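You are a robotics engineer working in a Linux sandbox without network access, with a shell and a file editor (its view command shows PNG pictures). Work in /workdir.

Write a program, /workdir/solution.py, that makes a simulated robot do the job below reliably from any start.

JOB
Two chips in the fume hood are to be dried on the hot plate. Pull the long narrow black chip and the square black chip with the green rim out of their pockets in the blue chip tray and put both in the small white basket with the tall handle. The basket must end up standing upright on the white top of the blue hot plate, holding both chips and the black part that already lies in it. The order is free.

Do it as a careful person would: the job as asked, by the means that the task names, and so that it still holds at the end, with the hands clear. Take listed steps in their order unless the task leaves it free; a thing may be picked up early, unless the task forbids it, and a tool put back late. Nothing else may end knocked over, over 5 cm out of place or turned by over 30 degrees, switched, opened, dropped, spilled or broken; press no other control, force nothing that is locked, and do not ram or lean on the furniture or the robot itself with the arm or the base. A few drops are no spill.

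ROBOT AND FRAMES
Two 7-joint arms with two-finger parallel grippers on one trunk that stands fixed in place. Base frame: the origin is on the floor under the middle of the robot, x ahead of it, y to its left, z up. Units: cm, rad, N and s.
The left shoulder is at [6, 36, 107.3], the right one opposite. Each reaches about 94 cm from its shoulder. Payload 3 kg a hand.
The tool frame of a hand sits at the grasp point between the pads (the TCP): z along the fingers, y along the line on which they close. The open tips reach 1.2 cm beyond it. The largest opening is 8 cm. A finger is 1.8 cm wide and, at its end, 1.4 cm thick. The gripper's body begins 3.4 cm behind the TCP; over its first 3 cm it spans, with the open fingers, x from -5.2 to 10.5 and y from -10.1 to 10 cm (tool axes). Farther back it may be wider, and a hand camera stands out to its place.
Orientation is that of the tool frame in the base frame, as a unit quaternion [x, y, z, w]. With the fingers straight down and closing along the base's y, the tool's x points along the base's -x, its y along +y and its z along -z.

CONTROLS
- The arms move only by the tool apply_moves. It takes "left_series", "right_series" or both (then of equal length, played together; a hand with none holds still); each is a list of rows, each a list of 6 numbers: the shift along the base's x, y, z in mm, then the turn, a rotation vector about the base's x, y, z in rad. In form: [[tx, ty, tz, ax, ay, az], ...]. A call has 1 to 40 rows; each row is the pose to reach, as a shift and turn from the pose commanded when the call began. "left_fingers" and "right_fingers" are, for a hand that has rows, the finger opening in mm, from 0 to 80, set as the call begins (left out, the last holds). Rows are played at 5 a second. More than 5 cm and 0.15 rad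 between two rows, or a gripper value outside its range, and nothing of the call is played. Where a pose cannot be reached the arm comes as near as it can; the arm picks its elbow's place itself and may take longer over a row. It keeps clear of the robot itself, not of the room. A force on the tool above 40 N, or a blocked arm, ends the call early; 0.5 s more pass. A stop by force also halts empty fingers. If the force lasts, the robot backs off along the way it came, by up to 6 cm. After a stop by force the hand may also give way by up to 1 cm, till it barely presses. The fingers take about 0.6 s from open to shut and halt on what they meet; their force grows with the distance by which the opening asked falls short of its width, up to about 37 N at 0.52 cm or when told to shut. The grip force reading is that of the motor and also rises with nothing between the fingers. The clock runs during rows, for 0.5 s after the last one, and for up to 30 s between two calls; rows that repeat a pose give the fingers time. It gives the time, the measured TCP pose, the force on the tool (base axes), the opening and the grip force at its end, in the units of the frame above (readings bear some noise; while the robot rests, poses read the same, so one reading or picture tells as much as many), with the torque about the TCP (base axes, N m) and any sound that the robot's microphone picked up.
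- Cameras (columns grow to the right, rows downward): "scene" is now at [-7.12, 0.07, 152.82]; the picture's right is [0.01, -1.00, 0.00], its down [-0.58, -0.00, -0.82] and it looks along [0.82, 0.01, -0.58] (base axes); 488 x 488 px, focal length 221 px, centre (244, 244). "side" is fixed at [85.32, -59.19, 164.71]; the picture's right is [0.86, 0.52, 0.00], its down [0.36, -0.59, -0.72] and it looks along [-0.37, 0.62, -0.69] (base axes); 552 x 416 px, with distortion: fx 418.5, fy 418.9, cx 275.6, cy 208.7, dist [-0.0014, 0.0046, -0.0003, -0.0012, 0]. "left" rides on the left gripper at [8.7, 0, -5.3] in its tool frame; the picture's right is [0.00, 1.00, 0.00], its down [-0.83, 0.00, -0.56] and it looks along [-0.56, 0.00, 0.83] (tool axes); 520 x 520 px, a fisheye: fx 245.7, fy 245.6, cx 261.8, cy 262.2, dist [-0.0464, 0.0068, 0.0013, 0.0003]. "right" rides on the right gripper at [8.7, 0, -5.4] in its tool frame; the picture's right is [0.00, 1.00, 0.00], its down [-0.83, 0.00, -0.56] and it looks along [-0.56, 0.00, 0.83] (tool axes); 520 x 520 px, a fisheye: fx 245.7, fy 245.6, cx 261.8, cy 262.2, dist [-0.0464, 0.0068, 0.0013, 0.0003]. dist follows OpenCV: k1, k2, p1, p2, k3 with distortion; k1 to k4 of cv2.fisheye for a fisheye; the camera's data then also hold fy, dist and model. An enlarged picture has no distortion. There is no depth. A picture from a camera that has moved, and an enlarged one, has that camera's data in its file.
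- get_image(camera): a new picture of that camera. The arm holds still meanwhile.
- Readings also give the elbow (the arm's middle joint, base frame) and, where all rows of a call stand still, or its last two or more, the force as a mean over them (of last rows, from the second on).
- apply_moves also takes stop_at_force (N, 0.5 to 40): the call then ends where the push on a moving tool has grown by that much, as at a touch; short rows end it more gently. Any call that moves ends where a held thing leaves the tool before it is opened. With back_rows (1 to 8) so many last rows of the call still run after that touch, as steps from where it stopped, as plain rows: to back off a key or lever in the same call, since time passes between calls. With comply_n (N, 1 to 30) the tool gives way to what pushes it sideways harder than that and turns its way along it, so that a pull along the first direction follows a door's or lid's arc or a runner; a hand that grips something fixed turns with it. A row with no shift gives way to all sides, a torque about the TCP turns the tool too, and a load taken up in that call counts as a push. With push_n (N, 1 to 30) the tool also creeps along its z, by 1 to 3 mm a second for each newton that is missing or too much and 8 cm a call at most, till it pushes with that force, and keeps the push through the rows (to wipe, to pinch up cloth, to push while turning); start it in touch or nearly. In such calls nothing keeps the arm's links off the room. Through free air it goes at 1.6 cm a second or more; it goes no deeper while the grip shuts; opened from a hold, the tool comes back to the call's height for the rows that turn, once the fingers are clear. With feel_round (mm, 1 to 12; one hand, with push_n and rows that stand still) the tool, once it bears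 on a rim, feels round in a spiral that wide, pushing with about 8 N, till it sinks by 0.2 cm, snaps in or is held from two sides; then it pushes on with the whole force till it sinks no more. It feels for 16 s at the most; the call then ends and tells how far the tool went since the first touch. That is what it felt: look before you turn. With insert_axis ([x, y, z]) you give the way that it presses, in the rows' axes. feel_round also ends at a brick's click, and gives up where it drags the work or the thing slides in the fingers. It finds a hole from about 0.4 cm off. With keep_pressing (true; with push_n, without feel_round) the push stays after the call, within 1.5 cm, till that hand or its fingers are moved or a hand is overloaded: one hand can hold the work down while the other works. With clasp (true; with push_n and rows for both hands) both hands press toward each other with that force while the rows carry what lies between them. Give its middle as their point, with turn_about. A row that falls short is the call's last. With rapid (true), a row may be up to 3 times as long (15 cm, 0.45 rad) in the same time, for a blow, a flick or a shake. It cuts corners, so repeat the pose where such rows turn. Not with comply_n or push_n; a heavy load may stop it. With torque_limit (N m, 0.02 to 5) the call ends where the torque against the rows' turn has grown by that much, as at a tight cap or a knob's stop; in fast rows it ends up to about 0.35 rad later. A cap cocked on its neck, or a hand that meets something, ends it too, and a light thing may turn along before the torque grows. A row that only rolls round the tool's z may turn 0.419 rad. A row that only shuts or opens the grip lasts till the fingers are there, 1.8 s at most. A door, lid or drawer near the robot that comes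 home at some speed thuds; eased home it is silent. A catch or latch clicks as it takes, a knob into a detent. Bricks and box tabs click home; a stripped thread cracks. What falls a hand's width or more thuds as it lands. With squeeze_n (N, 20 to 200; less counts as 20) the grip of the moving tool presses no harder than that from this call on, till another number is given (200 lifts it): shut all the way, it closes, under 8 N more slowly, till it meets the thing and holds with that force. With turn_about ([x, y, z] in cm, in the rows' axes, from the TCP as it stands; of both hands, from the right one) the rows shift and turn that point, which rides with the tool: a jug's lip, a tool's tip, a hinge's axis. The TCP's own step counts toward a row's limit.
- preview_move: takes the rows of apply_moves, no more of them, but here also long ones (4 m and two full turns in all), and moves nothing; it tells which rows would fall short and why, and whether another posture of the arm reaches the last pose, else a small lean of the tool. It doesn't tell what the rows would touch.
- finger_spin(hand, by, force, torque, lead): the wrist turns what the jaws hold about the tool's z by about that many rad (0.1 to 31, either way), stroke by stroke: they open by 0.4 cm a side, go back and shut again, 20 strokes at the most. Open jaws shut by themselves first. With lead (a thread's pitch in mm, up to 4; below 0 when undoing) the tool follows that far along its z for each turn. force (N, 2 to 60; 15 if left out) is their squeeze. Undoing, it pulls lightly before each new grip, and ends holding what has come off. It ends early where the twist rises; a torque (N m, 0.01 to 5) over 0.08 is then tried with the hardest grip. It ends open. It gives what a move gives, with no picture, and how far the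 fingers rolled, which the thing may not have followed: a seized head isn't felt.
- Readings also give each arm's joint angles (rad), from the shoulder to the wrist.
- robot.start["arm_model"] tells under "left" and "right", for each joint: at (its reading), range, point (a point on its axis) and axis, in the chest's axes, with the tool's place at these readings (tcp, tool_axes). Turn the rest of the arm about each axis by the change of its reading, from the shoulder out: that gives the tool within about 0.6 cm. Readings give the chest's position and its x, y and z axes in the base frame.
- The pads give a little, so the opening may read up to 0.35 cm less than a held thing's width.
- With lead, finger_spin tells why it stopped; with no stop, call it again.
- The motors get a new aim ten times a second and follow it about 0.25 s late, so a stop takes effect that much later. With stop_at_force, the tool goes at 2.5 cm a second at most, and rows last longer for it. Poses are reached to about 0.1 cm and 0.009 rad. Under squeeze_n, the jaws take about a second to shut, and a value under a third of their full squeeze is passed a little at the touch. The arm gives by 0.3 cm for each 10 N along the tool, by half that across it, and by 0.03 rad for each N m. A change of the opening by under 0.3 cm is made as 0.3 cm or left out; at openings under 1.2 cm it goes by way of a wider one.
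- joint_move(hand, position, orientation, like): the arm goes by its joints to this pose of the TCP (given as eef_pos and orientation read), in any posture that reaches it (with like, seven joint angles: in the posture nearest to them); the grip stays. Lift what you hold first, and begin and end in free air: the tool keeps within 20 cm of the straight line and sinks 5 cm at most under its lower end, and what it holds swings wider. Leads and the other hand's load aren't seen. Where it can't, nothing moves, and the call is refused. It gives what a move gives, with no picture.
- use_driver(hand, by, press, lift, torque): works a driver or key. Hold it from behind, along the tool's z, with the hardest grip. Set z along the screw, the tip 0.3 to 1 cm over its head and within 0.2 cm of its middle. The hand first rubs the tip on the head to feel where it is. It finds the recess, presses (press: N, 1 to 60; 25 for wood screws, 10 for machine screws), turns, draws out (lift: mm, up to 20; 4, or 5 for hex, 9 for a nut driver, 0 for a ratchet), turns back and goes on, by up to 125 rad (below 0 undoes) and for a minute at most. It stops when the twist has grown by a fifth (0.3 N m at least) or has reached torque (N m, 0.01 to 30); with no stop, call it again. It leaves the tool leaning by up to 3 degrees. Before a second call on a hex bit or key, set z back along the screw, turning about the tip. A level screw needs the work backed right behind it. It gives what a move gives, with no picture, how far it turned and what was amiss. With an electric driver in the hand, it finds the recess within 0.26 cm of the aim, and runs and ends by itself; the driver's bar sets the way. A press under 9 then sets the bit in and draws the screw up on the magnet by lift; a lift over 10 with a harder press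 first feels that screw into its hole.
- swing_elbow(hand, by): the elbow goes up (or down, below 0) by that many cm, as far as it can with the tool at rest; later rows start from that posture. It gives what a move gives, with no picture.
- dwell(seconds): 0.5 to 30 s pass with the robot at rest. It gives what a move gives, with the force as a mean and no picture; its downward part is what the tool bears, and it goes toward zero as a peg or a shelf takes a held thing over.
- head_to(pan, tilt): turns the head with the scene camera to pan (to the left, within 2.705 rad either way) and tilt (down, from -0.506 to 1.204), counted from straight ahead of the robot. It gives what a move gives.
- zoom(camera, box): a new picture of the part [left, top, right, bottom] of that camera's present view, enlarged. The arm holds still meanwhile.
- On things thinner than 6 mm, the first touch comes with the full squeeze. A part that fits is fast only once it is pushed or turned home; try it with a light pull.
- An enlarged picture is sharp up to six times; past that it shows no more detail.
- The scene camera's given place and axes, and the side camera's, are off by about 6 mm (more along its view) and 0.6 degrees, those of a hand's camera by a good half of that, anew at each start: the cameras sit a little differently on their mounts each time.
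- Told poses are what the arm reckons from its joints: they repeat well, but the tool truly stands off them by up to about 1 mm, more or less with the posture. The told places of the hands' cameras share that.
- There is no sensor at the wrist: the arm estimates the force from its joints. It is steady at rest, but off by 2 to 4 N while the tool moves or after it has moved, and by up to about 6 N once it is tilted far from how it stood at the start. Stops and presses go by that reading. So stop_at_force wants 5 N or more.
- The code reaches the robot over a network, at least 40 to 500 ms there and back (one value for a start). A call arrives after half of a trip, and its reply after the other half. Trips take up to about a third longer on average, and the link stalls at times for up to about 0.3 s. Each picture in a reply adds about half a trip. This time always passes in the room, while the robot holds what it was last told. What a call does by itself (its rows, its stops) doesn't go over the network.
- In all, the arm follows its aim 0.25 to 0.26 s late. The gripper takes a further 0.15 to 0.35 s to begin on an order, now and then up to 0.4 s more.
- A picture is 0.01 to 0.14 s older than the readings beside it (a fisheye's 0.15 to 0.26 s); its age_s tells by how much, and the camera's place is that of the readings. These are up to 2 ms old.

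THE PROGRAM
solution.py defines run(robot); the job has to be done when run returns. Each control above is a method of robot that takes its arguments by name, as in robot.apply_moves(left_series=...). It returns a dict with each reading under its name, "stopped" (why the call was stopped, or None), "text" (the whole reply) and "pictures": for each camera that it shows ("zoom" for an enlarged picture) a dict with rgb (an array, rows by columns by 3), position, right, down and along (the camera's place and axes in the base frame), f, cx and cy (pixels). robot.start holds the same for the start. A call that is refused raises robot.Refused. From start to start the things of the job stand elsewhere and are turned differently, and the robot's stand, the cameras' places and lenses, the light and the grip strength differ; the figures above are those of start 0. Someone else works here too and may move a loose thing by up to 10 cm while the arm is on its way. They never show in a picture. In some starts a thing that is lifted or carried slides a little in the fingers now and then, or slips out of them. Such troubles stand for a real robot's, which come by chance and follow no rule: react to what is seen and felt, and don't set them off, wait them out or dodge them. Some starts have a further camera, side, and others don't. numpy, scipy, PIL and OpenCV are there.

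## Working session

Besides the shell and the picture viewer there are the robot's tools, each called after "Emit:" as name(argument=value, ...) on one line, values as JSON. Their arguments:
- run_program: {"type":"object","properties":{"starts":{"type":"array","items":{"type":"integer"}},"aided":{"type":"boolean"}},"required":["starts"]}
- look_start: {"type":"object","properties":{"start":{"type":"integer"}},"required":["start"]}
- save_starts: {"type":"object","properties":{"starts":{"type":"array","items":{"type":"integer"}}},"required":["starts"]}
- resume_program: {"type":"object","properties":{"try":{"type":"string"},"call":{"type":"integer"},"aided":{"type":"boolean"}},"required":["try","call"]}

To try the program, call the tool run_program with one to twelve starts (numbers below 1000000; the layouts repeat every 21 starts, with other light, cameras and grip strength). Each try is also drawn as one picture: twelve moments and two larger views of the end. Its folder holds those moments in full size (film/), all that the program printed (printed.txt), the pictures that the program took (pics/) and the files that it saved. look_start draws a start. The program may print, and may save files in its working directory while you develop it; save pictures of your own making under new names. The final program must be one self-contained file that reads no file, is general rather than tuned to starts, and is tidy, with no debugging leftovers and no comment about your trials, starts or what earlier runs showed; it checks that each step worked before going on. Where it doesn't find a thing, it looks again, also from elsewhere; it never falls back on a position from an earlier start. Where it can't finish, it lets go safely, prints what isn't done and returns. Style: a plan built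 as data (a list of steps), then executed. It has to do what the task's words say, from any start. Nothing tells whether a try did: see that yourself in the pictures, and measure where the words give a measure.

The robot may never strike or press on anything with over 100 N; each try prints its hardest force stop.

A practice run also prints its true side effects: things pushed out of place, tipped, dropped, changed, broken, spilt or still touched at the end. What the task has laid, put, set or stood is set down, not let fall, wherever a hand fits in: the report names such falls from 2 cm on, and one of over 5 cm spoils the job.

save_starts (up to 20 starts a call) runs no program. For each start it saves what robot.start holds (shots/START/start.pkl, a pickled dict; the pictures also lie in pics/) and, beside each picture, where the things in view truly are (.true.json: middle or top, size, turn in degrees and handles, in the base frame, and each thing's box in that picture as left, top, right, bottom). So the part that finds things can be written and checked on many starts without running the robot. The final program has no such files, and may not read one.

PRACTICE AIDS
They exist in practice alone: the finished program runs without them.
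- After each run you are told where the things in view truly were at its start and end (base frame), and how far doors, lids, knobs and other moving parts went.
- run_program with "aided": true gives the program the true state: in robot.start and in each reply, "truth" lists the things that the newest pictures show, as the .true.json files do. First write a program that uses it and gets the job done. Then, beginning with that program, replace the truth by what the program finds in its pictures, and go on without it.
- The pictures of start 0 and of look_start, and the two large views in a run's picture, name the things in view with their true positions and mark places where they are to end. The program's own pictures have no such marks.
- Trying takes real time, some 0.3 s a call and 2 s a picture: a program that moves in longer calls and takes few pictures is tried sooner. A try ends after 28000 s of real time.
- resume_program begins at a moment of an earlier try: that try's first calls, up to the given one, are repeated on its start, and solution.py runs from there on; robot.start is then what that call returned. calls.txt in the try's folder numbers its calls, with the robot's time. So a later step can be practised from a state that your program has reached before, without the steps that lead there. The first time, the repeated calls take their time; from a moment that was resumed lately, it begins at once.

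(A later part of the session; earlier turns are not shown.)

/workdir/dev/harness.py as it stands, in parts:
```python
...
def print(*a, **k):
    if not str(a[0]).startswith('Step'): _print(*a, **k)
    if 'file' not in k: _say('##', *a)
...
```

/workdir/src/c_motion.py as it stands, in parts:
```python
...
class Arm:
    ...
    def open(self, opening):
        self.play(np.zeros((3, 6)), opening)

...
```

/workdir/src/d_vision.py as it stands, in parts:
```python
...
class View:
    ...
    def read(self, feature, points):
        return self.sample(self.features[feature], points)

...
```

```bash
cd /workdir && cat dev/harness.py dev/show.sh dev/ed.py dev/rp.py; ls runs | tail -15; ls runs/024_start74 | head -30; sed -n 55,90p runs/024_start74/calls.txt | cut -c1-260
```

```text
# ================= practice-only harness
import json as _json, pickle as _pickle, time as _time
USE_TRUTH = @TRUTH@
_N = {BASKET: 'dipping basket', SQUARE: 'ball grid chip', LONG: 'long chip', PLATE: 'blue hot plate top'}
_T, _LOG, _CNT, _LAST = {}, [], [0], {}
_out = open('dev.log', 'w')
np.set_printoptions(precision=2, suppress=True, linewidth=200)
def _say(*a): print(*a, file=_out, flush=True)
_print = print
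def print(*a, **k):
    if not str(a[0]).startswith('Step'): _print(*a, **k)
    if 'file' not in k: _say('##', *a)
def _dump(): _pickle.dump(_LOG[-1], open('p%03d.pkl' % _LOG[-1]['n'], 'wb'))
_call = Link.call
def _note(reply):
    for t in reply.get('truth') or []:
        old = _T.get(t['name']); _T[t['name']] = t
        if t['name'] in ('dipping basket', 'ball grid chip', 'long chip', 'chip tray', 'power module') and (old is None or old['centre'] != t['centre'] or old['yaw'] != t['yaw']):
            _say('      truth', t['name'], t['centre'], t['yaw'], 'tilt', t['tilt'])
def _wrapped(self, control, **a):
    if not _CNT[0]: _note(self.robot.start); _pickle.dump(dict(self.robot.start), open('start.pkl', 'wb'))
    _CNT[0] += 1
    r = _call(self, control, **a); _note(r)
    hand = a.get('hand') or next((h for h in HANDS if h + '_series' in a), None)
    if hand:
        _say('  %d %s %s t=%.1f' % (_CNT[0], control[:5], hand[0], r['time']), r[hand + '_eef_pos'], 'F', r[hand + '_wrist_force'], 'w', r[hand + '_gripper_width'], 'g', r[hand + '_grasp_force'],
             {k: v for k, v in a.items() if k in ('stop_at_force', hand + '_fingers')} or '', r['stopped'] or '', [l for l in r['text'].split('\n') if 'sound' in l or 'leant' in l or 'short' in l or 'heard' in l] or '')
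    if r.get('pictures'):
        _LOG.append(dict(n=_CNT[0], control=control, args=a, pics=r['pictures'], seen=[t['name'] for t in r.get('truth') or []], truth=dict(_T), reading={k: v for k, v in self.reading.items() if k not in ('pictures', 'truth', 'text', 'arm_model')}))
        _dump()
    return r
Link.call = _wrapped
def _true_stand(name, z):
    t = _T.get(_N[name])
    if t is None: return None
    c = np.array([*t.get('centre', t.get('top'))[:2], z, t['yaw']], float)
    if name == BASKET: c[:3] -= yawed(c[3]) @ [0.1, 0, 0]
    return c
_measure = HandCamera.measure
def _m(self, name, stand, scene, *a, **k):
    found = _measure(self, name, stand, scene, *a, **k); true = _true_stand(name, stand[2])
    _LOG[-1].update(measure=name, expected=stand, found=found, stands=dict(scene.stands), extra=a, true=true); _dump()
    err = None if found is None or true is None else np.array([*(found - true)[:2], wrap(found[3] - true[3], SHAPES[name].period)])
    _say('    measure', self.arm.hand, name, 'found', found, 'ERR', err)
    return true if USE_TRUTH and true is not None else found
HandCamera.measure = _m
_survey = HeadCamera.survey
def _s(self):
    sc = _survey(self)
    _say('    survey', {n[:4]: (v[[0, 1, 2, 3]].round(1).tolist(), None if n not in _N or _true_stand(n, 0) is None else (v - _true_stand(n, 0))[:2].round(1).tolist() + [round(wrap(v[3] - _true_stand(n, 0)[3], 360 if n == BASKET else SHAPES[n].period))]) for n, v in sc.stands.items()})
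    return sc
HeadCamera.survey = _s
_begin = Job.begin
def _b(self, route):
    if route is not None: _say('    route', route.hand, route.choice, 'margin %.2f' % route.margin, route.joints, 'cpu %.0f' % _time.process_time())
    return _begin(self, route)
Job.begin = _b
_find = find
def find(view, name, low, high, z, leniency=1.0):
    found = _find(view, name, low, high, z, leniency)
    _say('      find', name, 'fish' if view.picture.get('model') == 'fisheye' else 'zoom', 'span %.0f' % (high[0] - low[0]), 'score %.2f' % SHAPES[name].search(view, low, high, z, 2)[0][0], 'no' if found is None else found)
    return found
#!/bin/bash
# show.sh run [pattern-to-keep]
grep -E "^##|route|measure|stopped|leant${2:+|$2}" runs/$1/dev.log | sed 's/; the commanded.*//; s/np.float64//g; s/array//g; s/ChipGrip(name=[^,]*, turn=//; s/tilt=//; s/stopped in row//; s/the force on the tool changed by as much as was asked/FORCE/' | cut -c1-${W:-200}
def sub(f,a,b):
    f='/workdir/src/'+f+'.py' if '/' not in f else f
    s=open(f).read(); assert s.count(a)==1,(f,s.count(a),a); open(f,'w').write(s.replace(a,b))
"""offline replay helpers"""
import sys,os,time,pickle,glob; sys.path.insert(0,'/workdir')
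from tools import *
exec(''.join(open(f).read() for f in sorted(glob.glob('/workdir/src/*.py'))))
np.set_printoptions(precision=2,suppress=True,linewidth=200)
def pk(run,n): return pickle.load(open(f'/workdir/runs/{run}/p{n:03d}.pkl','rb'))
def pks(run): return [pickle.load(open(f,'rb')) for f in sorted(glob.glob(f'/workdir/runs/{run}/p[0-9]*.pkl'))]
def st(run): return pickle.load(open(f'/workdir/runs/{run}/start.pkl','rb'))
def show(r): return None if r is None else (r.hand,r.choice,round(float(r.margin),2))
NM={BASKET: 'dipping basket', SQUARE: 'ball grid chip', LONG: 'long chip', PLATE: 'blue hot plate top', TRAY:'chip tray'}
def true_stands(T):
    out={}
    for n,z in ((PLATE,97.),(TRAY,87.5),(BASKET,87.5),(SQUARE,87.9),(LONG,87.9)):
        t=T.get(NM[n])
        if t: out[n]=np.array([*t.get('centre',t.get('top'))[:2],z,t.get('yaw',0)],float)
    return out
def wide_scene(p,shift=(0,0,0),twist=(0,0,0)):
    wide=View(p['pics']['zoom'],shift,twist); colour=wide.bench_colour((55,-40),(100,30))
    sc=Scene(*bench_corners(wide.balance(colour))); sc.stands=true_stands(p['truth'])
    sc.clutter=find_clutter(wide,sc); return sc
def why(model,sc,path,legs,joints):
    room=sc.room(model.side); names=['plate','clutter','sash','bench','lwall','rwall','trunk','other']
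    out=[]; q=np.array([joints],float)
    for leg,extra in enumerate(legs):
        a,b=path[leg],path[leg+1]; n=int(max(np.abs(b-a)[:3].max()/3,np.abs(b-a)[3:].max()/10))+1; worst=(9,'')
        for i in range(1,n+1):
            q,miss=model.solve(q,(a+(b-a)*i/n)[None]); c,r=model.balls(q)
            lim=np.minimum(q-model.range[:,0],model.range[:,1]-q)[0]
            cand=[((lim.min()-0.08)/0.25,'j%d'%(lim.argmin()+1)),((q[0,3]-0.68)/0.25,'straight'),(1 if miss[0]<0.5 else -1,'miss')]
            for nm,o in zip(names+['x%d'%k for k in range(len(extra))],room+extra):
                cand.append((o.clearance(c,r)[0],nm+'@%d'%(o.distance(c)-r)[0].argmin()))
            worst=min(worst,min(cand))
        out.append('%.1f%s'%worst if worst[0]<1 else '.')
    return ' '.join(out)
def why_load(pl,sc,name,hand,top=6):
    chip,basket=sc.stands[name],sc.stands[BASKET]; model=pl.models[hand]
    choices=[(ChipGrip(name,90*i,t),0,False) for i in range(4) for t in (0,25)]
    paths=np.array([load_path(chip,basket,*c) for c in choices])
    legs=[sc.boxes([BASKET])]*(paths.shape[1]-5)+[sc.lying()]*4
    J,M=model.enter(paths,[sc.room(model.side)+e for e in legs])
    for c,p,j,m in zip(choices,paths,J,M):
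        print('  ',hand,c[0].turn,c[0].tilt,c[0].awkwardness(sc),'h %.0f'%p[0,3],'%.2f'%m,j,why(model,sc,p,legs,j))
023_start58
023_start60
023_start63
024_start59
024_start62
024_start64
024_start65
024_start66
024_start67
024_start68
024_start69
024_start70
024_start73
024_start74
024_start79
calls.txt
dev.log
film
film.png
p002.pkl
p005.pkl
p008.pkl
p009.pkl
p010.pkl
p011.pkl
p012.pkl
p013.pkl
p014.pkl
p020.pkl
p021.pkl
p027.pkl
p028.pkl
p029.pkl
p030.pkl
p031.pkl
p032.pkl
p033.pkl
p034.pkl
p035.pkl
p036.pkl
p037.pkl
p038.pkl
p039.pkl
p045.pkl
p046.pkl
55 76.1 s zoom
56 77.0 s zoom
57 77.5 s zoom
58 78.0 s zoom
59 92.7 s joint_move
60 94.2 s joint_move
61 95.9 s joint_move
62 97.6 s joint_move
63 99.6 s joint_move
64 100.0 s get_image
65 101.9 s apply_moves
66 102.2 s get_image
67 104.2 s apply_moves
68 106.0 s apply_moves
69 108.4 s apply_moves
70 110.4 s apply_moves
71 114.0 s apply_moves
72 119.7 s joint_move
73 121.3 s joint_move
74 123.0 s joint_move
75 124.6 s joint_move
76 126.5 s joint_move
77 126.8 s zoom
78 128.4 s zoom
79 128.9 s zoom
80 129.4 s zoom
81 129.9 s zoom
82 130.9 s zoom
83 131.9 s zoom
84 132.4 s zoom
85 132.9 s zoom
86 138.7 s joint_move
87 140.3 s joint_move
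88 141.9 s joint_move
89 143.5 s joint_move
90 146.0 s joint_move
```

```bash
cd /workdir && grep -n -A28 "^  59 joint" runs/024_start74/dev.log | grep -v find | cut -c1-330; cat runs/024_start74/printed.txt
```

```text
72:  59 joint r t=92.7 [29.48, -47.44, 111.98] F [2.8, -1.0, 1.0] w 8.0 g 0.1   
73-  60 joint r t=94.2 [40.36, -51.64, 108.36] F [2.5, -2.6, 1.2] w 8.0 g 0.1   
74-  61 joint r t=95.9 [51.16, -53.0, 102.7] F [1.4, -1.4, 0.9] w 8.0 g 0.1   
75-  62 joint r t=97.6 [58.2, -48.88, 98.6] F [2.0, -2.1, -0.8] w 8.0 g 0.0   
76-  63 joint r t=99.6 [60.18, -36.12, 108.42] F [1.2, 0.4, -0.8] w 8.0 g 0.1   
77-  65 apply r t=101.9 [60.18, -36.15, 108.39] F [1.1, 0.2, -0.5] w 5.91 g 0.0 {'right_fingers': 59.0}  
79-    measure right basket found [  68.55  -33.83   87.5  -165.  ] ERR [-0.15 -0.05  0.  ]
80-  67 apply r t=104.2 [63.46, -35.22, 104.32] F [2.2, -0.1, -1.5] w 5.91 g 0.0   
81-  68 apply r t=106.0 [65.42, -34.61, 101.35] F [2.5, 1.0, 0.8] w 5.91 g 0.1   
82-      truth dipping basket [68.6, -33.8, 95.3] -165.0 tilt 0
83-  69 apply r t=108.4 [65.4, -34.62, 101.36] F [2.4, 0.9, 1.1] w 2.37 g 22.7 {'right_fingers': 0.0}  
84-      truth dipping basket [68.6, -33.9, 97.8] -165.0 tilt 0
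85-      truth power module [68.7, -33.8, 91.2] -165.0 tilt 0
86-  70 apply r t=110.4 [65.39, -34.74, 103.89] F [1.1, 0.2, -2.4] w 2.37 g 24.1   
87-      truth dipping basket [68.8, -20.9, 95.2] -102.0 tilt 0
88-      truth power module [68.7, -21.1, 88.6] -102.0 tilt 0
89-  71 apply r t=114.0 [68.94, -20.72, 103.85] F [2.2, 0.3, 0.8] w 0.0 g 17.6  stopped in row 15 (right hand): the held thing left the tool; the commanded pose is now the measured one 
90-## Setback: the right hand did not get through: stopped in row 15 (right hand): the held thing left the tool; the commanded pose is now the measured one
91-      truth dipping basket [66.5, -33.4, 91.2] -101.0 tilt 88
92-      truth power module [67.3, -27.4, 90.3] -101.0 tilt 88
93-  72 joint r t=119.7 [63.44, -49.63, 99.69] F [2.0, -0.3, -0.6] w 0.0 g 18.0   
94-  73 joint r t=121.3 [47.36, -49.78, 97.63] F [1.7, -2.1, 0.7] w 0.0 g 18.2   
95-  74 joint r t=123.0 [38.46, -46.7, 106.73] F [0.7, -3.2, 1.5] w 0.0 g 18.5   
96-  75 joint r t=124.6 [28.59, -44.25, 110.66] F [2.9, -1.4, 1.0] w 0.0 g 17.7   
97-  76 joint r t=126.5 [21.99, -41.99, 113.99] F [2.7, -1.0, -0.5] w 0.0 g 18.2   
Setback: the right hand did not get through: stopped in row 15 (right hand): the held thing left the tool; the commanded pose is now the measured one
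Setback: neither arm has a free way for this
Setback: neither arm has a free way for this
Setback: neither arm has a free way for this
Setback: neither arm has a free way for this
Setback: neither arm has a free way for this
Setback: neither arm has a free way for this
Setback: neither arm has a free way for this
Setback: neither arm has a free way for this
Setback: neither arm has a free way for this
Setback: neither arm has a free way for this
Setback: neither arm has a free way for this
Setback: neither arm has a free way for this
Setback: neither arm has a free way for this
Setback: neither arm has a free way for this
Setback: neither arm has a free way for this
Setback: neither arm has a free way for this
Setback: neither arm has a free way for this
Setback: neither arm has a free way for this
Setback: neither arm has a free way for this
Setback: neither arm has a free way for this
Setback: neither arm has a free way for this
Setback: neither arm has a free way for this
Setback: neither arm has a free way for this
Setback: neither arm has a free way for this
Setback: neither arm has a free way for this
Setback: neither arm has a free way for this
Not done: lay the long chip in the basket; lay the square chip in the basket; stand the basket on the hot plate
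```

View /workdir/runs/024_start74/film.png

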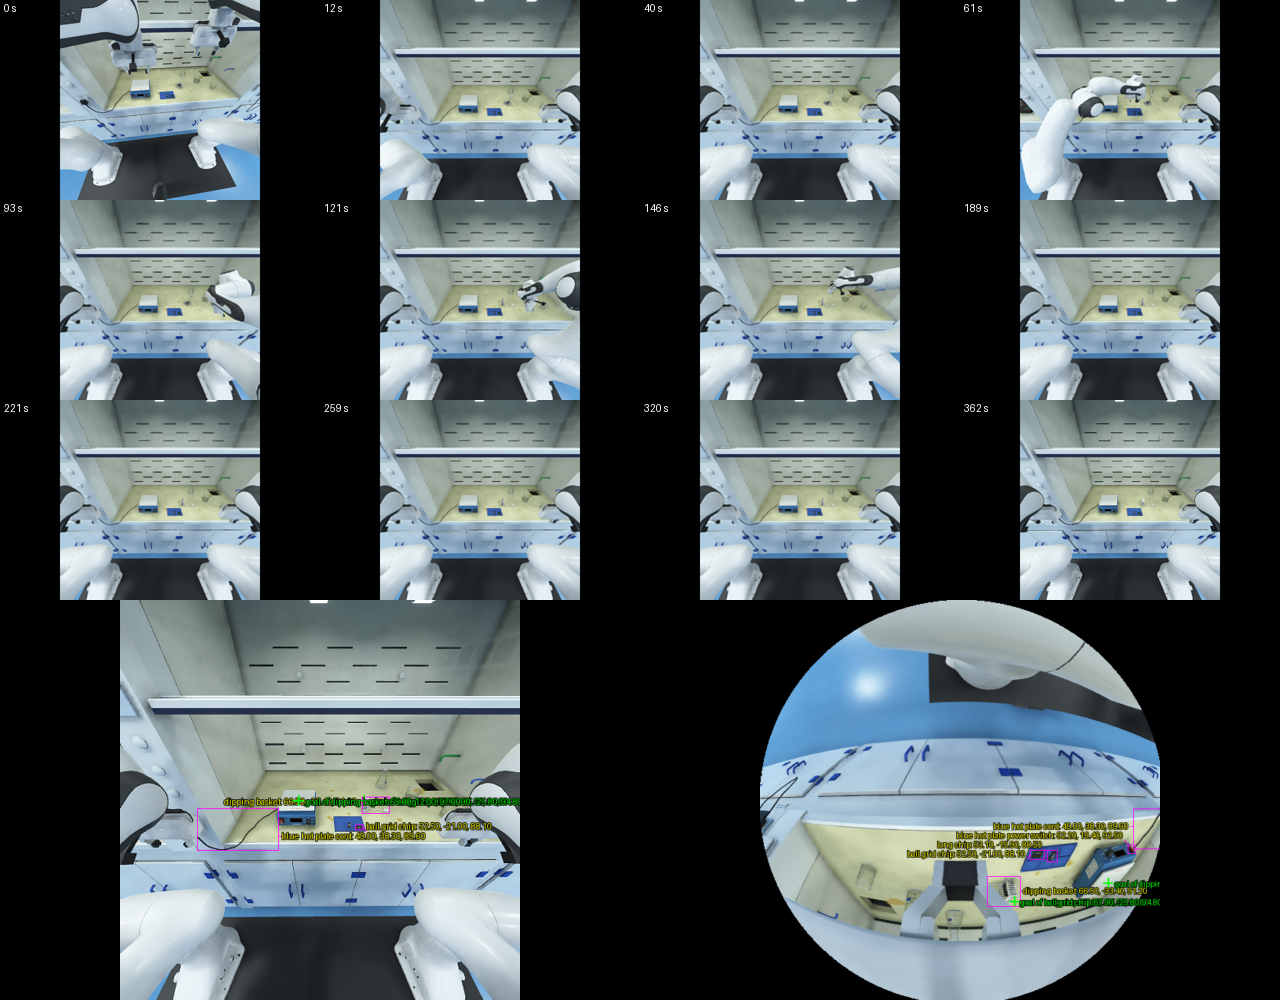

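```bash
cd /workdir && cat > dev/slips.py <<'E'
import sys,re,glob
for d in sorted(sum([glob.glob('/workdir/runs/'+g) for g in sys.argv[1:]],[])):
    try: L=open(d+'/dev.log').read().split('\n')
    except: continue
    out=[]; tg=None; w=None; held=0; nh=0; last=None
    for l in L:
        m=re.match(r"\s+(\d+) (\w+) (\w) t=([\d.]+) \[(.*?)\] F \[(.*?)\] w ([\d.-]+) g ([\d.-]+)(.*)",l)
        if not m: continue
        n,k,h,t,p,F,wd,g,rest=m.groups(); t=float(t); z=float(p.split(',')[2])
        if "_fingers': 0.0" in rest: tg=t; w=wd; z0=z; gg=g; nh+=1; n0=int(n)
        elif 'left the tool' in rest:
            out.append('  call %s (+%d) w%s g%s after %.1fs dz %.1f'%(n,int(n)-n0,w,gg,t-tg if tg else -1,z-z0)); tg=None
    print(d.split('/')[-1],'grips',nh,*out,sep='\n   ' if out else ' ')
E
python3 dev/slips.py '019*' '02[0-4]*'
```

```text
019_start44 grips 4
019_start45 grips 4
019_start53 grips 5
020_start48 grips 4
020_start49 grips 4
020_start54 grips 4
020_start55 grips 4
020_start56 grips 5
020_start57 grips 5
020_start58 grips 6
020_start59
   grips
   13
     call 54 (+4) w1.33 g18.7 after 4.5s dz 9.8
     call 81 (+5) w1.29 g19.6 after 6.6s dz 10.9
     call 104 (+1) w1.29 g19.5 after 1.2s dz 0.5
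     call 133 (+5) w1.29 g20.3 after 7.0s dz 17.6
020_start60 grips 4
020_start61 grips 4
020_start62 grips 4
020_start63 grips 5
022_start58 grips 18
022_start60
   grips
   18
     call 49 (+1) w3.38 g18.4 after 1.5s dz 0.5
022_start63
   grips
   18
     call 79 (+1) w3.4 g18.1 after 1.2s dz 0.5
023_start45 grips 18
023_start58
   grips
   5
     call 83 (+1) w3.38 g19.8 after 1.4s dz 0.6
     call 95 (+1) w3.8 g20.4 after 1.3s dz 0.5
023_start60
   grips
   18
     call 205 (+2) w3.38 g18.8 after 3.1s dz 0.7
023_start63
   grips
   18
     call 225 (+1) w3.4 g17.6 after 1.3s dz 0.5
024_start59 grips 4
024_start62 grips 4
024_start64
   grips
   7
     call 136 (+2) w3.42 g18.0 after 3.1s dz 4.6
024_start65
   grips
   11
     call 51 (+4) w1.32 g21.3 after 5.3s dz 17.6
     call 82 (+8) w1.3 g20.5 after 10.3s dz 6.8
     call 329 (+2) w3.41 g21.4 after 3.2s dz 4.7
     call 406 (+2) w3.41 g21.0 after 3.2s dz 4.7
024_start66 grips 4
024_start67
   grips
   7
     call 112 (+1) w3.38 g21.3 after 1.2s dz 0.6
024_start68
   grips
   6
     call 126 (+2) w3.4 g17.6 after 3.5s dz 0.5
024_start69
   grips
   4
     call 74 (+9) w1.34 g16.9 after 16.9s dz 4.2
024_start70
   grips
   6
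     call 102 (+5) w3.42 g17.3 after 7.8s dz 10.7
024_start73
   grips
   4
     call 56 (+8) w1.29 g17.3 after 12.8s dz 6.7
024_start74
   grips
   1
     call 71 (+2) w2.37 g22.7 after 5.6s dz 2.5
024_start79 grips 5
```

```bash
cd /workdir && f(){ awk -v a=$2 -v b=$3 '/^  [0-9]+ /{n=$1} n>=a&&n<=b' runs/$1/dev.log | grep -v -E "find|survey" | sed 's/; the commanded.*//' | cut -c1-220; echo; }; f 024_start73 46 58; f 024_start65 45 53;  f 024_start65 72 84; f 024_start69 63 77
```

```text
  46 apply r t=58.0 [72.21, -19.8, 89.41] F [-3.1, -2.4, 7.3] w 2.77 g 0.1   
  47 apply r t=59.1 [72.21, -19.8, 89.43] F [-1.9, -2.0, 1.8] w 2.77 g 0.0   
      truth long chip [72.4, -20.6, 88.3] -78.0 tilt 0
      truth ball grid chip [67.3, -31.2, 88.1] -89.0 tilt 0
      truth chip tray [69.6, -26.3, 87.8] -88.0 tilt 0
  48 apply r t=61.7 [72.2, -19.78, 89.44] F [-2.2, -1.9, 1.1] w 1.29 g 17.3 {'right_fingers': 0.0}  
      truth long chip [72.3, -20.7, 89.5] -78.0 tilt 0
  49 apply r t=63.5 [72.17, -19.82, 90.64] F [-1.6, -1.3, 0.2] w 1.29 g 18.5   
      truth long chip [72.3, -20.6, 93.1] -78.0 tilt 1
  50 apply r t=64.8 [72.14, -19.81, 94.19] F [-1.2, -1.3, 0.1] w 1.29 g 17.6   
      truth long chip [72.8, -20.6, 105.8] -72.0 tilt 0
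  52 apply r t=67.3 [72.55, -19.76, 106.96] F [-0.8, -3.0, 0.8] w 1.29 g 17.8   
      truth long chip [76.2, -47.3, 105.6] -75.0 tilt 25
  53 apply r t=70.9 [76.14, -47.03, 106.97] F [-2.1, -1.4, -0.3] w 1.29 g 17.7   
      truth long chip [76.2, -47.2, 101.1] -75.0 tilt 25
  54 apply r t=72.3 [76.12, -46.93, 102.55] F [0.0, -1.0, 1.5] w 1.29 g 17.9   
    measure right basket found [  74.67  -42.63   87.5  -145.11] ERR [ 0.02  0.06 -0.11]
      truth long chip [76.3, -42.7, 89.7] -33.0 tilt 0
  56 apply r t=74.5 [74.8, -42.9, 96.1] F [-1.7, -1.6, 0.3] w 0.11 g 0.1  stopped in row 7 (right hand): the held thing left the tool
## Setback: the right hand did not get through: stopped in row 7 (right hand): the held thing left the tool
  57 apply r t=75.7 [74.79, -42.93, 98.18] F [-1.7, -1.1, 0.3] w 0.0 g 31.3   
  58 joint r t=80.4 [62.33, -63.51, 107.64] F [-1.7, -1.4, 2.1] w 0.0 g 30.8   

  45 apply l t=56.7 [53.22, -21.04, 89.42] F [-1.7, 0.0, 1.7] w 2.77 g 0.2   
  46 apply l t=57.9 [53.19, -21.05, 89.53] F [-1.9, -0.1, 0.7] w 2.77 g 0.0   
      truth long chip [53.0, -20.4, 88.5] -73.0 tilt 5
  47 apply l t=60.0 [53.2, -21.05, 89.54] F [-1.7, -0.1, 1.1] w 1.32 g 21.3 {'left_fingers': 0.0}  
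      truth long chip [53.0, -20.4, 89.7] -73.0 tilt 5
  48 apply l t=61.8 [53.16, -21.03, 90.69] F [-0.8, 0.5, -2.1] w 1.32 g 21.2   
      truth long chip [53.0, -20.4, 93.1] -73.0 tilt 5
  49 apply l t=63.1 [53.2, -21.05, 94.1] F [-0.2, 0.2, -0.5] w 1.32 g 21.5   
      truth long chip [52.7, -21.1, 88.3] -50.0 tilt 180
  51 apply l t=65.3 [53.29, -21.13, 107.11] F [-0.6, -0.1, -0.9] w 0.0 g 16.4  stopped in row 8 (left hand): the held thing left the tool
## Setback: the left hand did not get through: stopped in row 8 (left hand): the held thing left the tool
  52 joint l t=68.5 [34.62, -15.44, 97.11] F [-1.3, 1.0, -1.3] w 0.0 g 16.0   
  53 joint l t=70.1 [37.57, 2.0, 107.31] F [-2.4, -1.2, -0.2] w 0.0 g 16.8   

  72 apply l t=98.2 [53.03, -21.5, 89.42] F [-1.9, 1.2, 5.7] w 2.79 g 0.0   
  73 apply l t=99.3 [53.03, -21.5, 89.44] F [-1.5, 0.7, 2.7] w 2.79 g 0.0   
      truth long chip [52.7, -21.0, 88.3] -52.0 tilt 180
      truth ball grid chip [47.7, -20.9, 88.1] -90.0 tilt 0
      truth chip tray [50.2, -15.9, 87.8] -89.0 tilt 0
  74 apply l t=101.5 [53.03, -21.49, 89.45] F [-0.9, 0.8, 2.1] w 1.3 g 20.5 {'left_fingers': 0.0}  
      truth long chip [52.7, -21.0, 89.5] -52.0 tilt 180
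  75 apply l t=103.2 [53.03, -21.48, 90.63] F [-1.7, 0.1, -1.7] w 1.3 g 21.3   
      truth long chip [52.7, -21.0, 93.0] -52.0 tilt 180
  76 apply l t=104.6 [53.1, -21.47, 94.16] F [-1.0, 0.7, -1.2] w 1.3 g 21.1   
      truth long chip [52.5, -21.0, 98.5] -51.0 tilt 180
  78 apply l t=106.3 [52.91, -21.43, 99.53] F [-1.1, 0.5, -0.1] w 1.3 g 22.0   
      truth long chip [69.0, -10.5, 101.1] -77.0 tilt 153
  79 apply l t=109.0 [69.07, -10.52, 102.47] F [0.3, -0.1, 0.0] w 1.3 g 20.9   
      truth long chip [69.0, -10.5, 101.1] -78.0 tilt 153
  80 apply l t=110.0 [69.05, -10.54, 102.49] F [0.6, -0.3, -0.4] w 1.3 g 20.6   
    measure left basket found [ 69.77 -14.42  87.5  -98.25] ERR [-0.04 -0.12 -0.25]
      truth long chip [68.9, -14.1, 90.0] 94.0 tilt 91
  82 apply l t=111.8 [69.71, -14.07, 96.25] F [-0.5, 0.5, 1.2] w 0.0 g 16.2  stopped in row 6 (left hand): the held thing left the tool
## Setback: the left hand did not get through: stopped in row 6 (left hand): the held thing left the tool
  83 apply l t=113.0 [69.7, -14.07, 98.08] F [-0.5, 1.0, 0.3] w 0.0 g 16.7   
  84 joint l t=119.3 [63.98, -11.57, 105.95] F [0.3, 1.0, -0.1] w 0.0 g 16.4   

  63 apply l t=106.5 [52.0, -1.23, 89.36] F [-1.1, 0.7, 7.4] w 2.79 g 0.1   
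      truth long chip [51.4, -2.0, 88.5] -167.0 tilt 5
  64 apply l t=108.0 [52.0, -1.19, 89.39] F [-0.3, 0.1, 1.1] w 2.79 g 0.0   
      truth long chip [51.2, -1.4, 88.5] -167.0 tilt 6
      truth ball grid chip [47.5, -10.9, 88.1] -90.0 tilt 0
      truth chip tray [50.0, -5.9, 87.8] -90.0 tilt 0
  65 apply l t=111.0 [52.0, -1.2, 89.39] F [-0.1, -0.4, 0.3] w 1.34 g 16.9 {'left_fingers': 0.0}  
      truth long chip [51.2, -1.4, 89.7] -167.0 tilt 6
  66 apply l t=113.1 [51.97, -1.23, 90.57] F [-0.7, -0.3, -1.8] w 1.34 g 16.8   
      truth long chip [51.3, -1.3, 93.2] -167.0 tilt 6
  67 apply l t=114.8 [52.06, -1.07, 94.13] F [-0.5, -0.6, -1.8] w 1.34 g 16.7   
      truth long chip [51.2, -1.6, 98.4] -165.0 tilt 3
  69 apply l t=117.9 [51.94, -1.38, 99.49] F [0.5, 0.7, -0.8] w 1.31 g 19.9   
      truth long chip [50.6, -19.8, 101.0] 148.0 tilt 25
  70 apply l t=121.6 [50.75, -19.91, 102.49] F [0.5, 1.7, 0.2] w 1.31 g 19.3   
      truth long chip [50.5, -19.8, 101.0] 148.0 tilt 25
  71 apply l t=122.9 [50.63, -19.89, 102.53] F [0.3, 1.7, -0.1] w 1.31 g 19.2   
    measure left basket found [ 54.13 -22.38  87.5    7.86] ERR [ 0.03 -0.06 -0.14]
      truth long chip [54.1, -22.3, 94.6] 148.0 tilt 39
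  73 apply l t=126.0 [53.89, -22.28, 96.1] F [0.1, 2.4, 0.4] w 1.31 g 19.5   
      truth long chip [54.6, -21.5, 89.7] 147.0 tilt 180
  74 apply l t=127.9 [53.91, -22.13, 93.59] F [0.4, 2.6, 2.1] w 0.03 g 0.0 {'stop_at_force': 8} stopped in row 6 (left hand): the held thing left the tool
  75 apply l t=129.4 [53.9, -22.16, 93.38] F [0.3, 2.7, 2.9] w 0.03 g 0.0   
  76 apply l t=130.9 [53.89, -22.14, 93.15] F [0.0, 1.8, 2.7] w 0.03 g 0.1   
  77 apply l t=132.5 [53.89, -22.17, 93.04] F [-0.6, 1.8, 2.1] w 0.03 g 0.1   
```

```bash
cd /workdir && grep -c "left the tool" runs/0{0,1}*/dev.log 2>/dev/null | grep -v ":0" ; grep -l "left the tool" runs/0{0,1}*/printed.txt; ls runs | tr '\n' ' '
```

```text
runs/010_start42/dev.log:14
runs/011_start42/dev.log:6
runs/013_start42/dev.log:2
runs/013_start43/dev.log:1
runs/013_start46/dev.log:3
runs/016_start42/dev.log:3
runs/016_start46/dev.log:1
runs/018_start52/dev.log:2
runs/010_start42/printed.txt
runs/018_start52/printed.txt
003_start0 004_start13 005_start13 006_start6 007_start7 008_start10 008_start16 008_start2 009_start21 009_start22 009_start23 009_start24 009_start25 009_start26 009_start27 009_start28 009_start29 009_start30 009_start31 010_start42 011_start42 012_start42 013_start42 013_start43 013_start46 014_start46 015_start46 016_start42 016_start46 017_start42 017_start43 018_start44 018_start45 018_start46 018_start47 018_start48 018_start49 018_start50 018_start51 018_start52 019_start44 019_start45 019_start53 020_start48 020_start49 020_start54 020_start55 020_start56 020_start57 020_start58 020_start59 020_start60 020_start61 020_start62 020_start63 021_start61 022_start58 022_start60 022_start63 023_start45 023_start58 023_start60 023_start63 024_start59 024_start62 024_start64 024_start65 024_start66 024_start67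 024_start68 024_start69 024_start70 024_start73 024_start74 024_start79 
```

```bash
cd /workdir && W=170 dev/show.sh 024_start65 "truth (long|ball)" | awk '/truth/{last[$2]=$0; next} {if(/##/){for(k in last) print last[k]; delete last}; print}' | grep -v "left the tool$" | cut -c1-170 | head -120
```

```text
      truth ball grid chip [47.5, -21.0, 88.1] -90.0 tilt 0
      truth long chip [53.0, -20.4, 88.5] -77.0 tilt 5
## Step: check the head's camera against a hand's
    route left (0, 0, 10, 17) margin 1.00 [ 0.82  0.68  0.09  1.28 -0.06  1.19  0.91] cpu 4
    measure left square chip found [ 47.52 -21.11  87.9   -0.36] ERR [ 0.02 -0.11 -0.36]
## Step: lay the long chip in the basket
    route left (180, 0), 0, True) margin 0.81 [ 0.59  0.96  0.62  0.94 -0.51  1.36 -0.35] cpu 14
    measure left long chip found [ 53.02 -20.49  87.9  106.11] ERR [ 0.02 -0.09  3.11]
      truth long chip [52.7, -21.1, 88.3] -50.0 tilt 180
## Step: lay the long chip in the basket
    route left (180, 0), 20, False) margin 0.66 [ 1.    0.93 -0.23  0.89  0.19  1.34 -0.05] cpu 22
    measure left long chip found [ 52.67 -21.02  87.9  128.64] ERR [-0.03  0.08 -1.36]
    measure left basket found [ 69.77 -14.42  87.5  -98.25] ERR [-0.04 -0.12 -0.25]
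      truth ball grid chip [47.7, -20.9, 88.1] -90.0 tilt 0
      truth long chip [68.9, -14.1, 90.0] 94.0 tilt 91
## Step: stand the basket within easy reach
    route left (([ 71.5 , -12.  ,  87.5 ,  10.06]), 0, 35, (108.6717255388715)) margin 1.00 [ 0.18  0.81  0.6   1.08  0.15  1.09 -1.21] cpu 45
    measure left basket found [ 69.78 -14.4   87.5  -98.25] ERR [-0.04 -0.1  -0.25]
      truth long chip [71.4, -12.9, 90.0] -157.0 tilt 90
## Step: look closer for what is missing
    route right (40, 20, 10, 17) margin 1.00 [ 0.83  0.89  0.06  1.   -0.13  0.91  0.22] cpu 52
    measure right long chip found None ERR None
## Step: look closer for what is missing
    route left (0, 0, 10, 17) margin 1.00 [ 0.99  0.63 -0.26  1.39  0.16  1.14  0.72] cpu 59
    measure left long chip found None ERR None
## Step: look closer for what is missing
    route right (0, 40, 10, 17) margin 1.00 [ 1.24  0.43 -0.88  2.16  0.05  0.06  0.47] cpu 64
    measure right long chip found None ERR None
## Step: look closer for what is missing
    route right (0, 0, 10, 17) margin 1.00 [-1.05 -0.25  1.12  2.42  0.29  0.86 -0.13] cpu 71
    measure right long chip found None ERR None
## Step: look closer for what is missing
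    route right (0, 40, 10, 17) margin 1.00 [-1.44 -0.14  1.52  2.58 -0.4  -0.14  0.54] cpu 77
    measure right long chip found None ERR None
## Step: look closer for what is missing
    route left (-40, 0, 10, 17) margin 1.00 [-0.02 -0.15  0.1   2.47  0.02  0.82 -0.63] cpu 83
    measure left long chip found None ERR None
## Step: look closer for what is missing
    route right (0, 20, 10, 17) margin 0.99 [ 0.18 -0.07 -0.31  2.47  0.06  0.4  -0.18] cpu 89
    measure right long chip found None ERR None
## Step: look closer for what is missing
    route left (0, 20, 10, 23) margin 0.97 [ 0.43  0.85  0.04  0.92 -0.2   1.06  0.52] cpu 96
    measure left long chip found None ERR None
## Step: lay the long chip in the basket
## Setback: the long chip is not to be seen
## Step: lay the long chip in the basket
## Setback: the long chip is not to be seen
## Step: lay the long chip in the basket
## Setback: the long chip is not to be seen
## Step: lay the long chip in the basket
## Setback: the long chip is not to be seen
## Step: lay the long chip in the basket
## Setback: the long chip is not to be seen
## Step: lay the square chip in the basket
    route left (0, 0), 0, False) margin 1.00 [ 0.44  0.79  0.66  1.28 -0.48  1.23  1.12] cpu 124
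    measure left square chip found [ 47.7 -20.9  87.9   0. ] ERR [-0. -0.  0.]
      truth ball grid chip [50.8, -21.2, 88.5] -88.0 tilt 2
      truth ball grid chip [51.0, -21.2, 88.3] -89.0 tilt 7
## Step: lay the square chip in the basket
    route left (0, 0), 0, False) margin 1.00 [ 0.8   0.79  0.08  1.12 -0.06  1.23  0.96] cpu 132
    measure left square chip found [ 51.13 -21.21  87.9    0.39] ERR [ 0.13 -0.01 -0.61]
      truth ball grid chip [53.0, -21.1, 88.1] -90.0 tilt 0
## Setback: the fingers do not hold the square chip
## Step: stand the basket within easy reach
## Setback: neither arm has a free way for this
## Step: lay the square chip in the basket
    route left (0, 0), 0, False) margin 1.00 [ 0.79  0.86  0.08  0.99 -0.06  1.29  0.86] cpu 154
    measure left square chip found [ 53.01 -21.09  87.9   -0.36] ERR [ 0.01  0.01 -0.36]
      truth ball grid chip [57.3, -24.5, 88.1] -74.0 tilt 11
      truth ball grid chip [57.4, -24.5, 88.1] -74.0 tilt 12
## Step: lay the square chip in the basket
    route left (270, 25.0), 0, False) margin 1.00 [ 0.6   0.88  0.41  1.17 -0.27  0.73 -0.16] cpu 161
    measure left square chip found [ 57.34 -24.48  87.9   17.61] ERR [-0.06  0.02  1.61]
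    measure left basket found [  71.55  -11.93   87.5  -169.86] ERR [0.15 0.09 0.14]
      truth ball grid chip [71.3, -10.1, 89.3] 10.0 tilt 46
      truth long chip [71.6, -13.1, 90.0] -160.0 tilt 90
## Step: stand the basket within easy reach
## Setback: neither arm has a free way for this
## Step: stand the basket on the hot plate
    route right (([60.05, 11.95, 97.  ,  9.75]), 90, 50, (0.0)) margin 1.00 [-0.71  1.05  1.29  1.3  -0.12  1.26 -1.44] cpu 176
    measure right basket found [ 71.33 -11.87  87.5    9.75] ERR [-0.08  0.05 -0.25]
      truth ball grid chip [60.1, 13.8, 98.8] 10.0 tilt 46
      truth long chip [60.4, 10.7, 99.5] -160.0 tilt 90
## Not done: lay the long chip in the basket
```

```bash
cd /workdir && grep -n -B2 "stand the basket within easy reach" runs/024_start65/dev.log | cut -c1-420; grep -n -B3 "Step: stand the basket on" runs/024_start65/dev.log | cut -c1-420;  f(){ awk -v a=$2 -v b=$3 '/^  [0-9]+ /{n=$1} n>=a&&n<=b' runs/$1/dev.log | grep -v -E "find|survey" | sed 's/; the commanded.*//' | cut -c1-220; echo; }; f 024_start65 312 366
```

```text
124-      find long chip zoom span 6 score 0.53 [ 60.    26.48  87.9  120.75]
125-    survey {'hot ': ([60.1, 12.0, 97.0, 0.4], [0.1, 0.0, 0]), 'tray': ([50.3, -15.9, 87.5, 0.4], None), 'bask': ([69.9, -14.5, 87.5, -98.6], [0.1, -0.2, -1]), 'squa': ([47.6, -21.0, 87.9, 0.8], [-0.1, -0.1, 1]), 'long': ([60.0, 26.5, 87.9, 120.8], [-8.9, 40.6, 27])}
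126:## Step: stand the basket within easy reach
--
525-      find long chip zoom span 6 score 0.53 [ 59.96  26.48  87.9  120.36]
526-    survey {'hot ': ([60.1, 12.0, 97.0, 0.4], [0.1, -0.0, 0]), 'tray': ([50.3, -16.1, 87.5, 0.4], None), 'bask': ([71.5, -12.0, 87.5, 9.8], [0.1, 0.0, 0]), 'squa': ([52.9, -21.2, 87.9, 0.4], [-0.1, -0.1, 0]), 'long': ([60.0, 26.5, 87.9, 120.4], [-11.4, 39.4, -83])}
527:## Step: stand the basket within easy reach
--
650-      find long chip zoom span 6 score 0.53 [ 59.94  26.49  87.9  120.36]
651-    survey {'hot ': ([60.1, 12.0, 97.0, 0.4], [0.1, -0.0, 0]), 'tray': ([50.3, -16.1, 87.5, 0.4], None), 'bask': ([71.6, -12.1, 87.5, 9.8], [0.1, -0.2, 0]), 'long': ([59.9, 26.5, 87.9, 120.4], [-11.7, 39.6, -80])}
652:## Step: stand the basket within easy reach
658-      find long chip zoom span 6 score 0.41 no
659-      find long chip zoom span 6 score 0.43 no
660-    survey {'hot ': ([60.1, 12.0, 97.0, 0.0], [0.1, -0.0, 0]), 'tray': ([50.3, -16.1, 87.5, 0.4], None), 'bask': ([71.6, -12.1, 87.5, 9.8], [0.1, -0.2, 0])}
661:## Step: stand the basket on the hot plate
  312 apply l t=406.0 [48.01, -20.95, 89.93] F [-0.7, -0.6, 0.8] w 4.18 g 0.0 {'stop_at_force': 8}  
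  313 apply l t=407.1 [48.01, -20.94, 89.75] F [-0.7, -0.5, 0.6] w 4.18 g 0.1   
  314 apply l t=408.3 [48.01, -20.96, 89.69] F [-0.7, -0.5, 3.1] w 4.18 g 0.1   
  315 apply l t=409.5 [48.02, -20.97, 89.67] F [-1.3, 1.1, 8.4] w 4.18 g 0.0   
      truth ball grid chip [47.6, -21.0, 88.1] -90.0 tilt 0
  316 apply l t=411.6 [47.99, -21.0, 89.66] F [-0.6, -0.7, 6.0] w 3.39 g 21.2 {'left_fingers': 0.0}  
      truth ball grid chip [47.7, -20.9, 88.8] -90.0 tilt 0
  317 apply l t=413.2 [48.02, -20.88, 90.32] F [-0.7, 0.0, -1.5] w 3.39 g 21.1   
      truth ball grid chip [49.4, -21.0, 88.6] -90.0 tilt 0
  318 apply l t=414.9 [49.72, -21.04, 90.22] F [-2.3, 0.4, 1.0] w 3.39 g 21.4   
      truth ball grid chip [49.3, -21.0, 88.3] -89.0 tilt 7
  319 apply l t=416.3 [49.73, -21.01, 90.32] F [-1.5, 0.1, 0.2] w 4.4 g 0.1 {'left_fingers': 43.50000000000001}  
  320 apply l t=417.5 [49.73, -21.01, 91.79] F [-0.2, 0.3, -2.0] w 4.4 g 0.1   
  321 apply l t=419.0 [50.55, -20.88, 91.14] F [-0.4, 0.3, -0.6] w 4.4 g 0.1   
  322 apply l t=420.4 [50.52, -20.88, 89.74] F [-0.6, 0.2, 2.0] w 4.4 g 0.1 {'stop_at_force': 8}  
  323 apply l t=421.5 [50.53, -20.89, 89.51] F [-0.6, -0.3, 1.9] w 4.4 g 0.0   
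      truth ball grid chip [49.2, -21.0, 88.3] -89.0 tilt 7
  324 apply l t=422.7 [50.55, -20.88, 89.44] F [-0.6, 0.2, 4.8] w 4.4 g 0.6   
      truth ball grid chip [49.1, -21.1, 88.3] -89.0 tilt 6
  325 apply l t=423.9 [50.55, -20.89, 89.44] F [-1.2, 1.2, 7.6] w 4.4 g 0.2   
      truth ball grid chip [49.0, -21.1, 88.3] -89.0 tilt 6
  326 apply l t=425.0 [50.55, -20.89, 89.44] F [-0.3, -0.3, 2.5] w 4.4 g 0.0   
      truth ball grid chip [49.0, -20.9, 88.3] -89.0 tilt 6
  327 apply l t=427.1 [50.56, -20.89, 89.44] F [-0.3, -0.3, 2.1] w 3.41 g 21.4 {'left_fingers': 0.0}  
      truth ball grid chip [48.9, -20.9, 89.5] -89.0 tilt 6
  328 apply l t=428.9 [50.54, -20.88, 90.63] F [-1.1, 0.7, -1.7] w 3.41 g 20.8   
      truth ball grid chip [50.8, -21.2, 88.5] -88.0 tilt 2
  329 apply l t=430.3 [50.58, -20.93, 94.16] F [-1.6, 0.2, -0.4] w 2.42 g 0.0  stopped in row 4 (left hand): the held thing left the tool
## Setback: the left hand did not get through: stopped in row 4 (left hand): the held thing left the tool
      truth ball grid chip [51.0, -21.2, 88.3] -89.0 tilt 7
  330 apply l t=431.9 [50.58, -20.93, 98.13] F [-0.9, 0.6, -1.7] w 0.0 g 16.3   
  331 joint l t=435.2 [36.35, -12.89, 98.11] F [-1.3, -0.6, -0.4] w 0.0 g 16.0   
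  332 joint l t=436.8 [35.18, 0.05, 109.94] F [-2.2, 0.2, -0.8] w 0.0 g 16.2   
  333 joint l t=438.5 [31.88, 15.34, 118.08] F [-0.7, -0.1, -1.1] w 0.0 g 15.8   
  334 joint l t=440.0 [28.53, 31.73, 120.16] F [-0.9, -0.9, -1.0] w 0.0 g 15.7   
  335 joint l t=441.3 [22.02, 42.03, 114.07] F [1.2, 0.1, 0.5] w 0.0 g 16.0   
## Step: lay the square chip in the basket
    route left (ChipGrip(name='square chip', turn=0, tilt=0), 0, False) margin 1.00 [ 0.8   0.79  0.08  1.12 -0.06  1.23  0.96] cpu 132
  341 joint l t=448.9 [25.8, 29.16, 115.54] F [-0.4, 1.2, 1.0] w 0.0 g 16.7   
  342 joint l t=450.6 [28.05, 14.57, 111.47] F [-1.9, 0.1, -0.2] w 0.0 g 16.1   
  343 joint l t=452.1 [34.09, -1.16, 109.11] F [-0.9, 1.0, 0.6] w 0.0 g 16.3   
  344 joint l t=453.8 [40.83, -14.76, 102.36] F [-1.1, 1.1, -0.5] w 0.0 g 15.6   
  345 joint l t=455.3 [56.14, -21.07, 98.13] F [-1.5, -0.5, -0.6] w 0.0 g 16.2   
  346 apply l t=457.1 [56.19, -21.05, 98.13] F [-2.1, -1.0, 0.3] w 3.81 g 0.1 {'left_fingers': 38.0}  
    measure left square chip found [ 51.13 -21.21  87.9    0.39] ERR [ 0.13 -0.01 -0.61]
  348 apply l t=459.1 [51.42, -21.15, 91.42] F [-0.5, 0.5, 0.2] w 3.81 g 0.0   
  349 apply l t=460.5 [51.43, -21.21, 89.99] F [-0.2, 0.5, 0.9] w 3.81 g 0.1 {'stop_at_force': 8}  
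      truth ball grid chip [51.1, -21.2, 88.3] -89.0 tilt 7
  350 apply l t=461.7 [51.41, -21.2, 89.72] F [-0.2, 0.2, 0.8] w 3.81 g 0.0   
  351 apply l t=462.8 [51.42, -21.21, 89.7] F [-0.1, 0.7, 3.4] w 3.81 g 0.1   
      truth ball grid chip [51.3, -21.3, 88.3] -89.0 tilt 7
  352 apply l t=464.0 [51.42, -21.23, 89.68] F [-0.8, 2.2, 8.4] w 3.81 g 0.1   
      truth ball grid chip [51.3, -21.2, 88.3] -89.0 tilt 6
      truth chip tray [50.2, -16.1, 87.8] -89.0 tilt 0
  353 apply l t=466.1 [51.42, -21.26, 89.72] F [-0.2, 2.0, 8.9] w 3.39 g 21.4 {'left_fingers': 0.0}  
      truth ball grid chip [51.3, -21.2, 88.8] -89.0 tilt 6
      truth chip tray [50.1, -16.0, 87.8] -89.0 tilt 0
  354 apply l t=467.7 [51.36, -21.16, 90.24] F [-0.6, 0.5, -1.8] w 3.39 g 20.8   
      truth ball grid chip [53.0, -21.2, 88.8] -89.0 tilt 6
  355 apply l t=469.5 [53.1, -21.23, 90.23] F [-2.3, 0.8, -0.5] w 3.39 g 21.3   
      truth ball grid chip [52.9, -21.2, 88.1] -89.0 tilt 0
  356 apply l t=470.9 [53.11, -21.24, 90.27] F [-1.9, 0.9, -1.0] w 4.4 g 0.0 {'left_fingers': 43.50000000000001}  
  357 apply l t=472.1 [53.13, -21.24, 91.78] F [-1.0, 1.0, -2.1] w 4.4 g 0.1   
  358 apply l t=473.6 [53.97, -21.17, 91.14] F [-0.5, 0.3, 0.1] w 4.4 g 0.1   
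  359 apply l t=475.0 [53.97, -21.19, 89.7] F [-0.2, 0.3, 1.5] w 4.4 g 0.2 {'stop_at_force': 8}  
  360 apply l t=476.2 [53.97, -21.21, 89.47] F [0.1, -0.2, 1.6] w 4.4 g 0.1   
  361 apply l t=477.4 [53.97, -21.23, 89.44] F [-0.1, 0.2, 4.0] w 4.4 g 0.3   
  362 apply l t=478.5 [53.96, -21.21, 89.51] F [0.1, -0.1, 1.1] w 4.4 g 0.1   
      truth ball grid chip [53.0, -21.1, 88.1] -90.0 tilt 0
  363 apply l t=480.7 [53.98, -21.21, 89.54] F [0.0, -0.2, 0.4] w 0.0 g 15.1 {'left_fingers': 0.0}  
## Setback: the fingers do not hold the square chip
  364 apply l t=483.0 [54.01, -21.21, 98.08] F [0.1, 0.3, -2.4] w 0.0 g 15.9   
  365 joint l t=486.1 [42.07, -10.96, 99.88] F [0.4, -0.6, 0.3] w 0.0 g 15.7   
  366 joint l t=487.8 [35.0, 2.54, 107.89] F [0.4, -1.1, -1.2] w 0.0 g 15.9   
```

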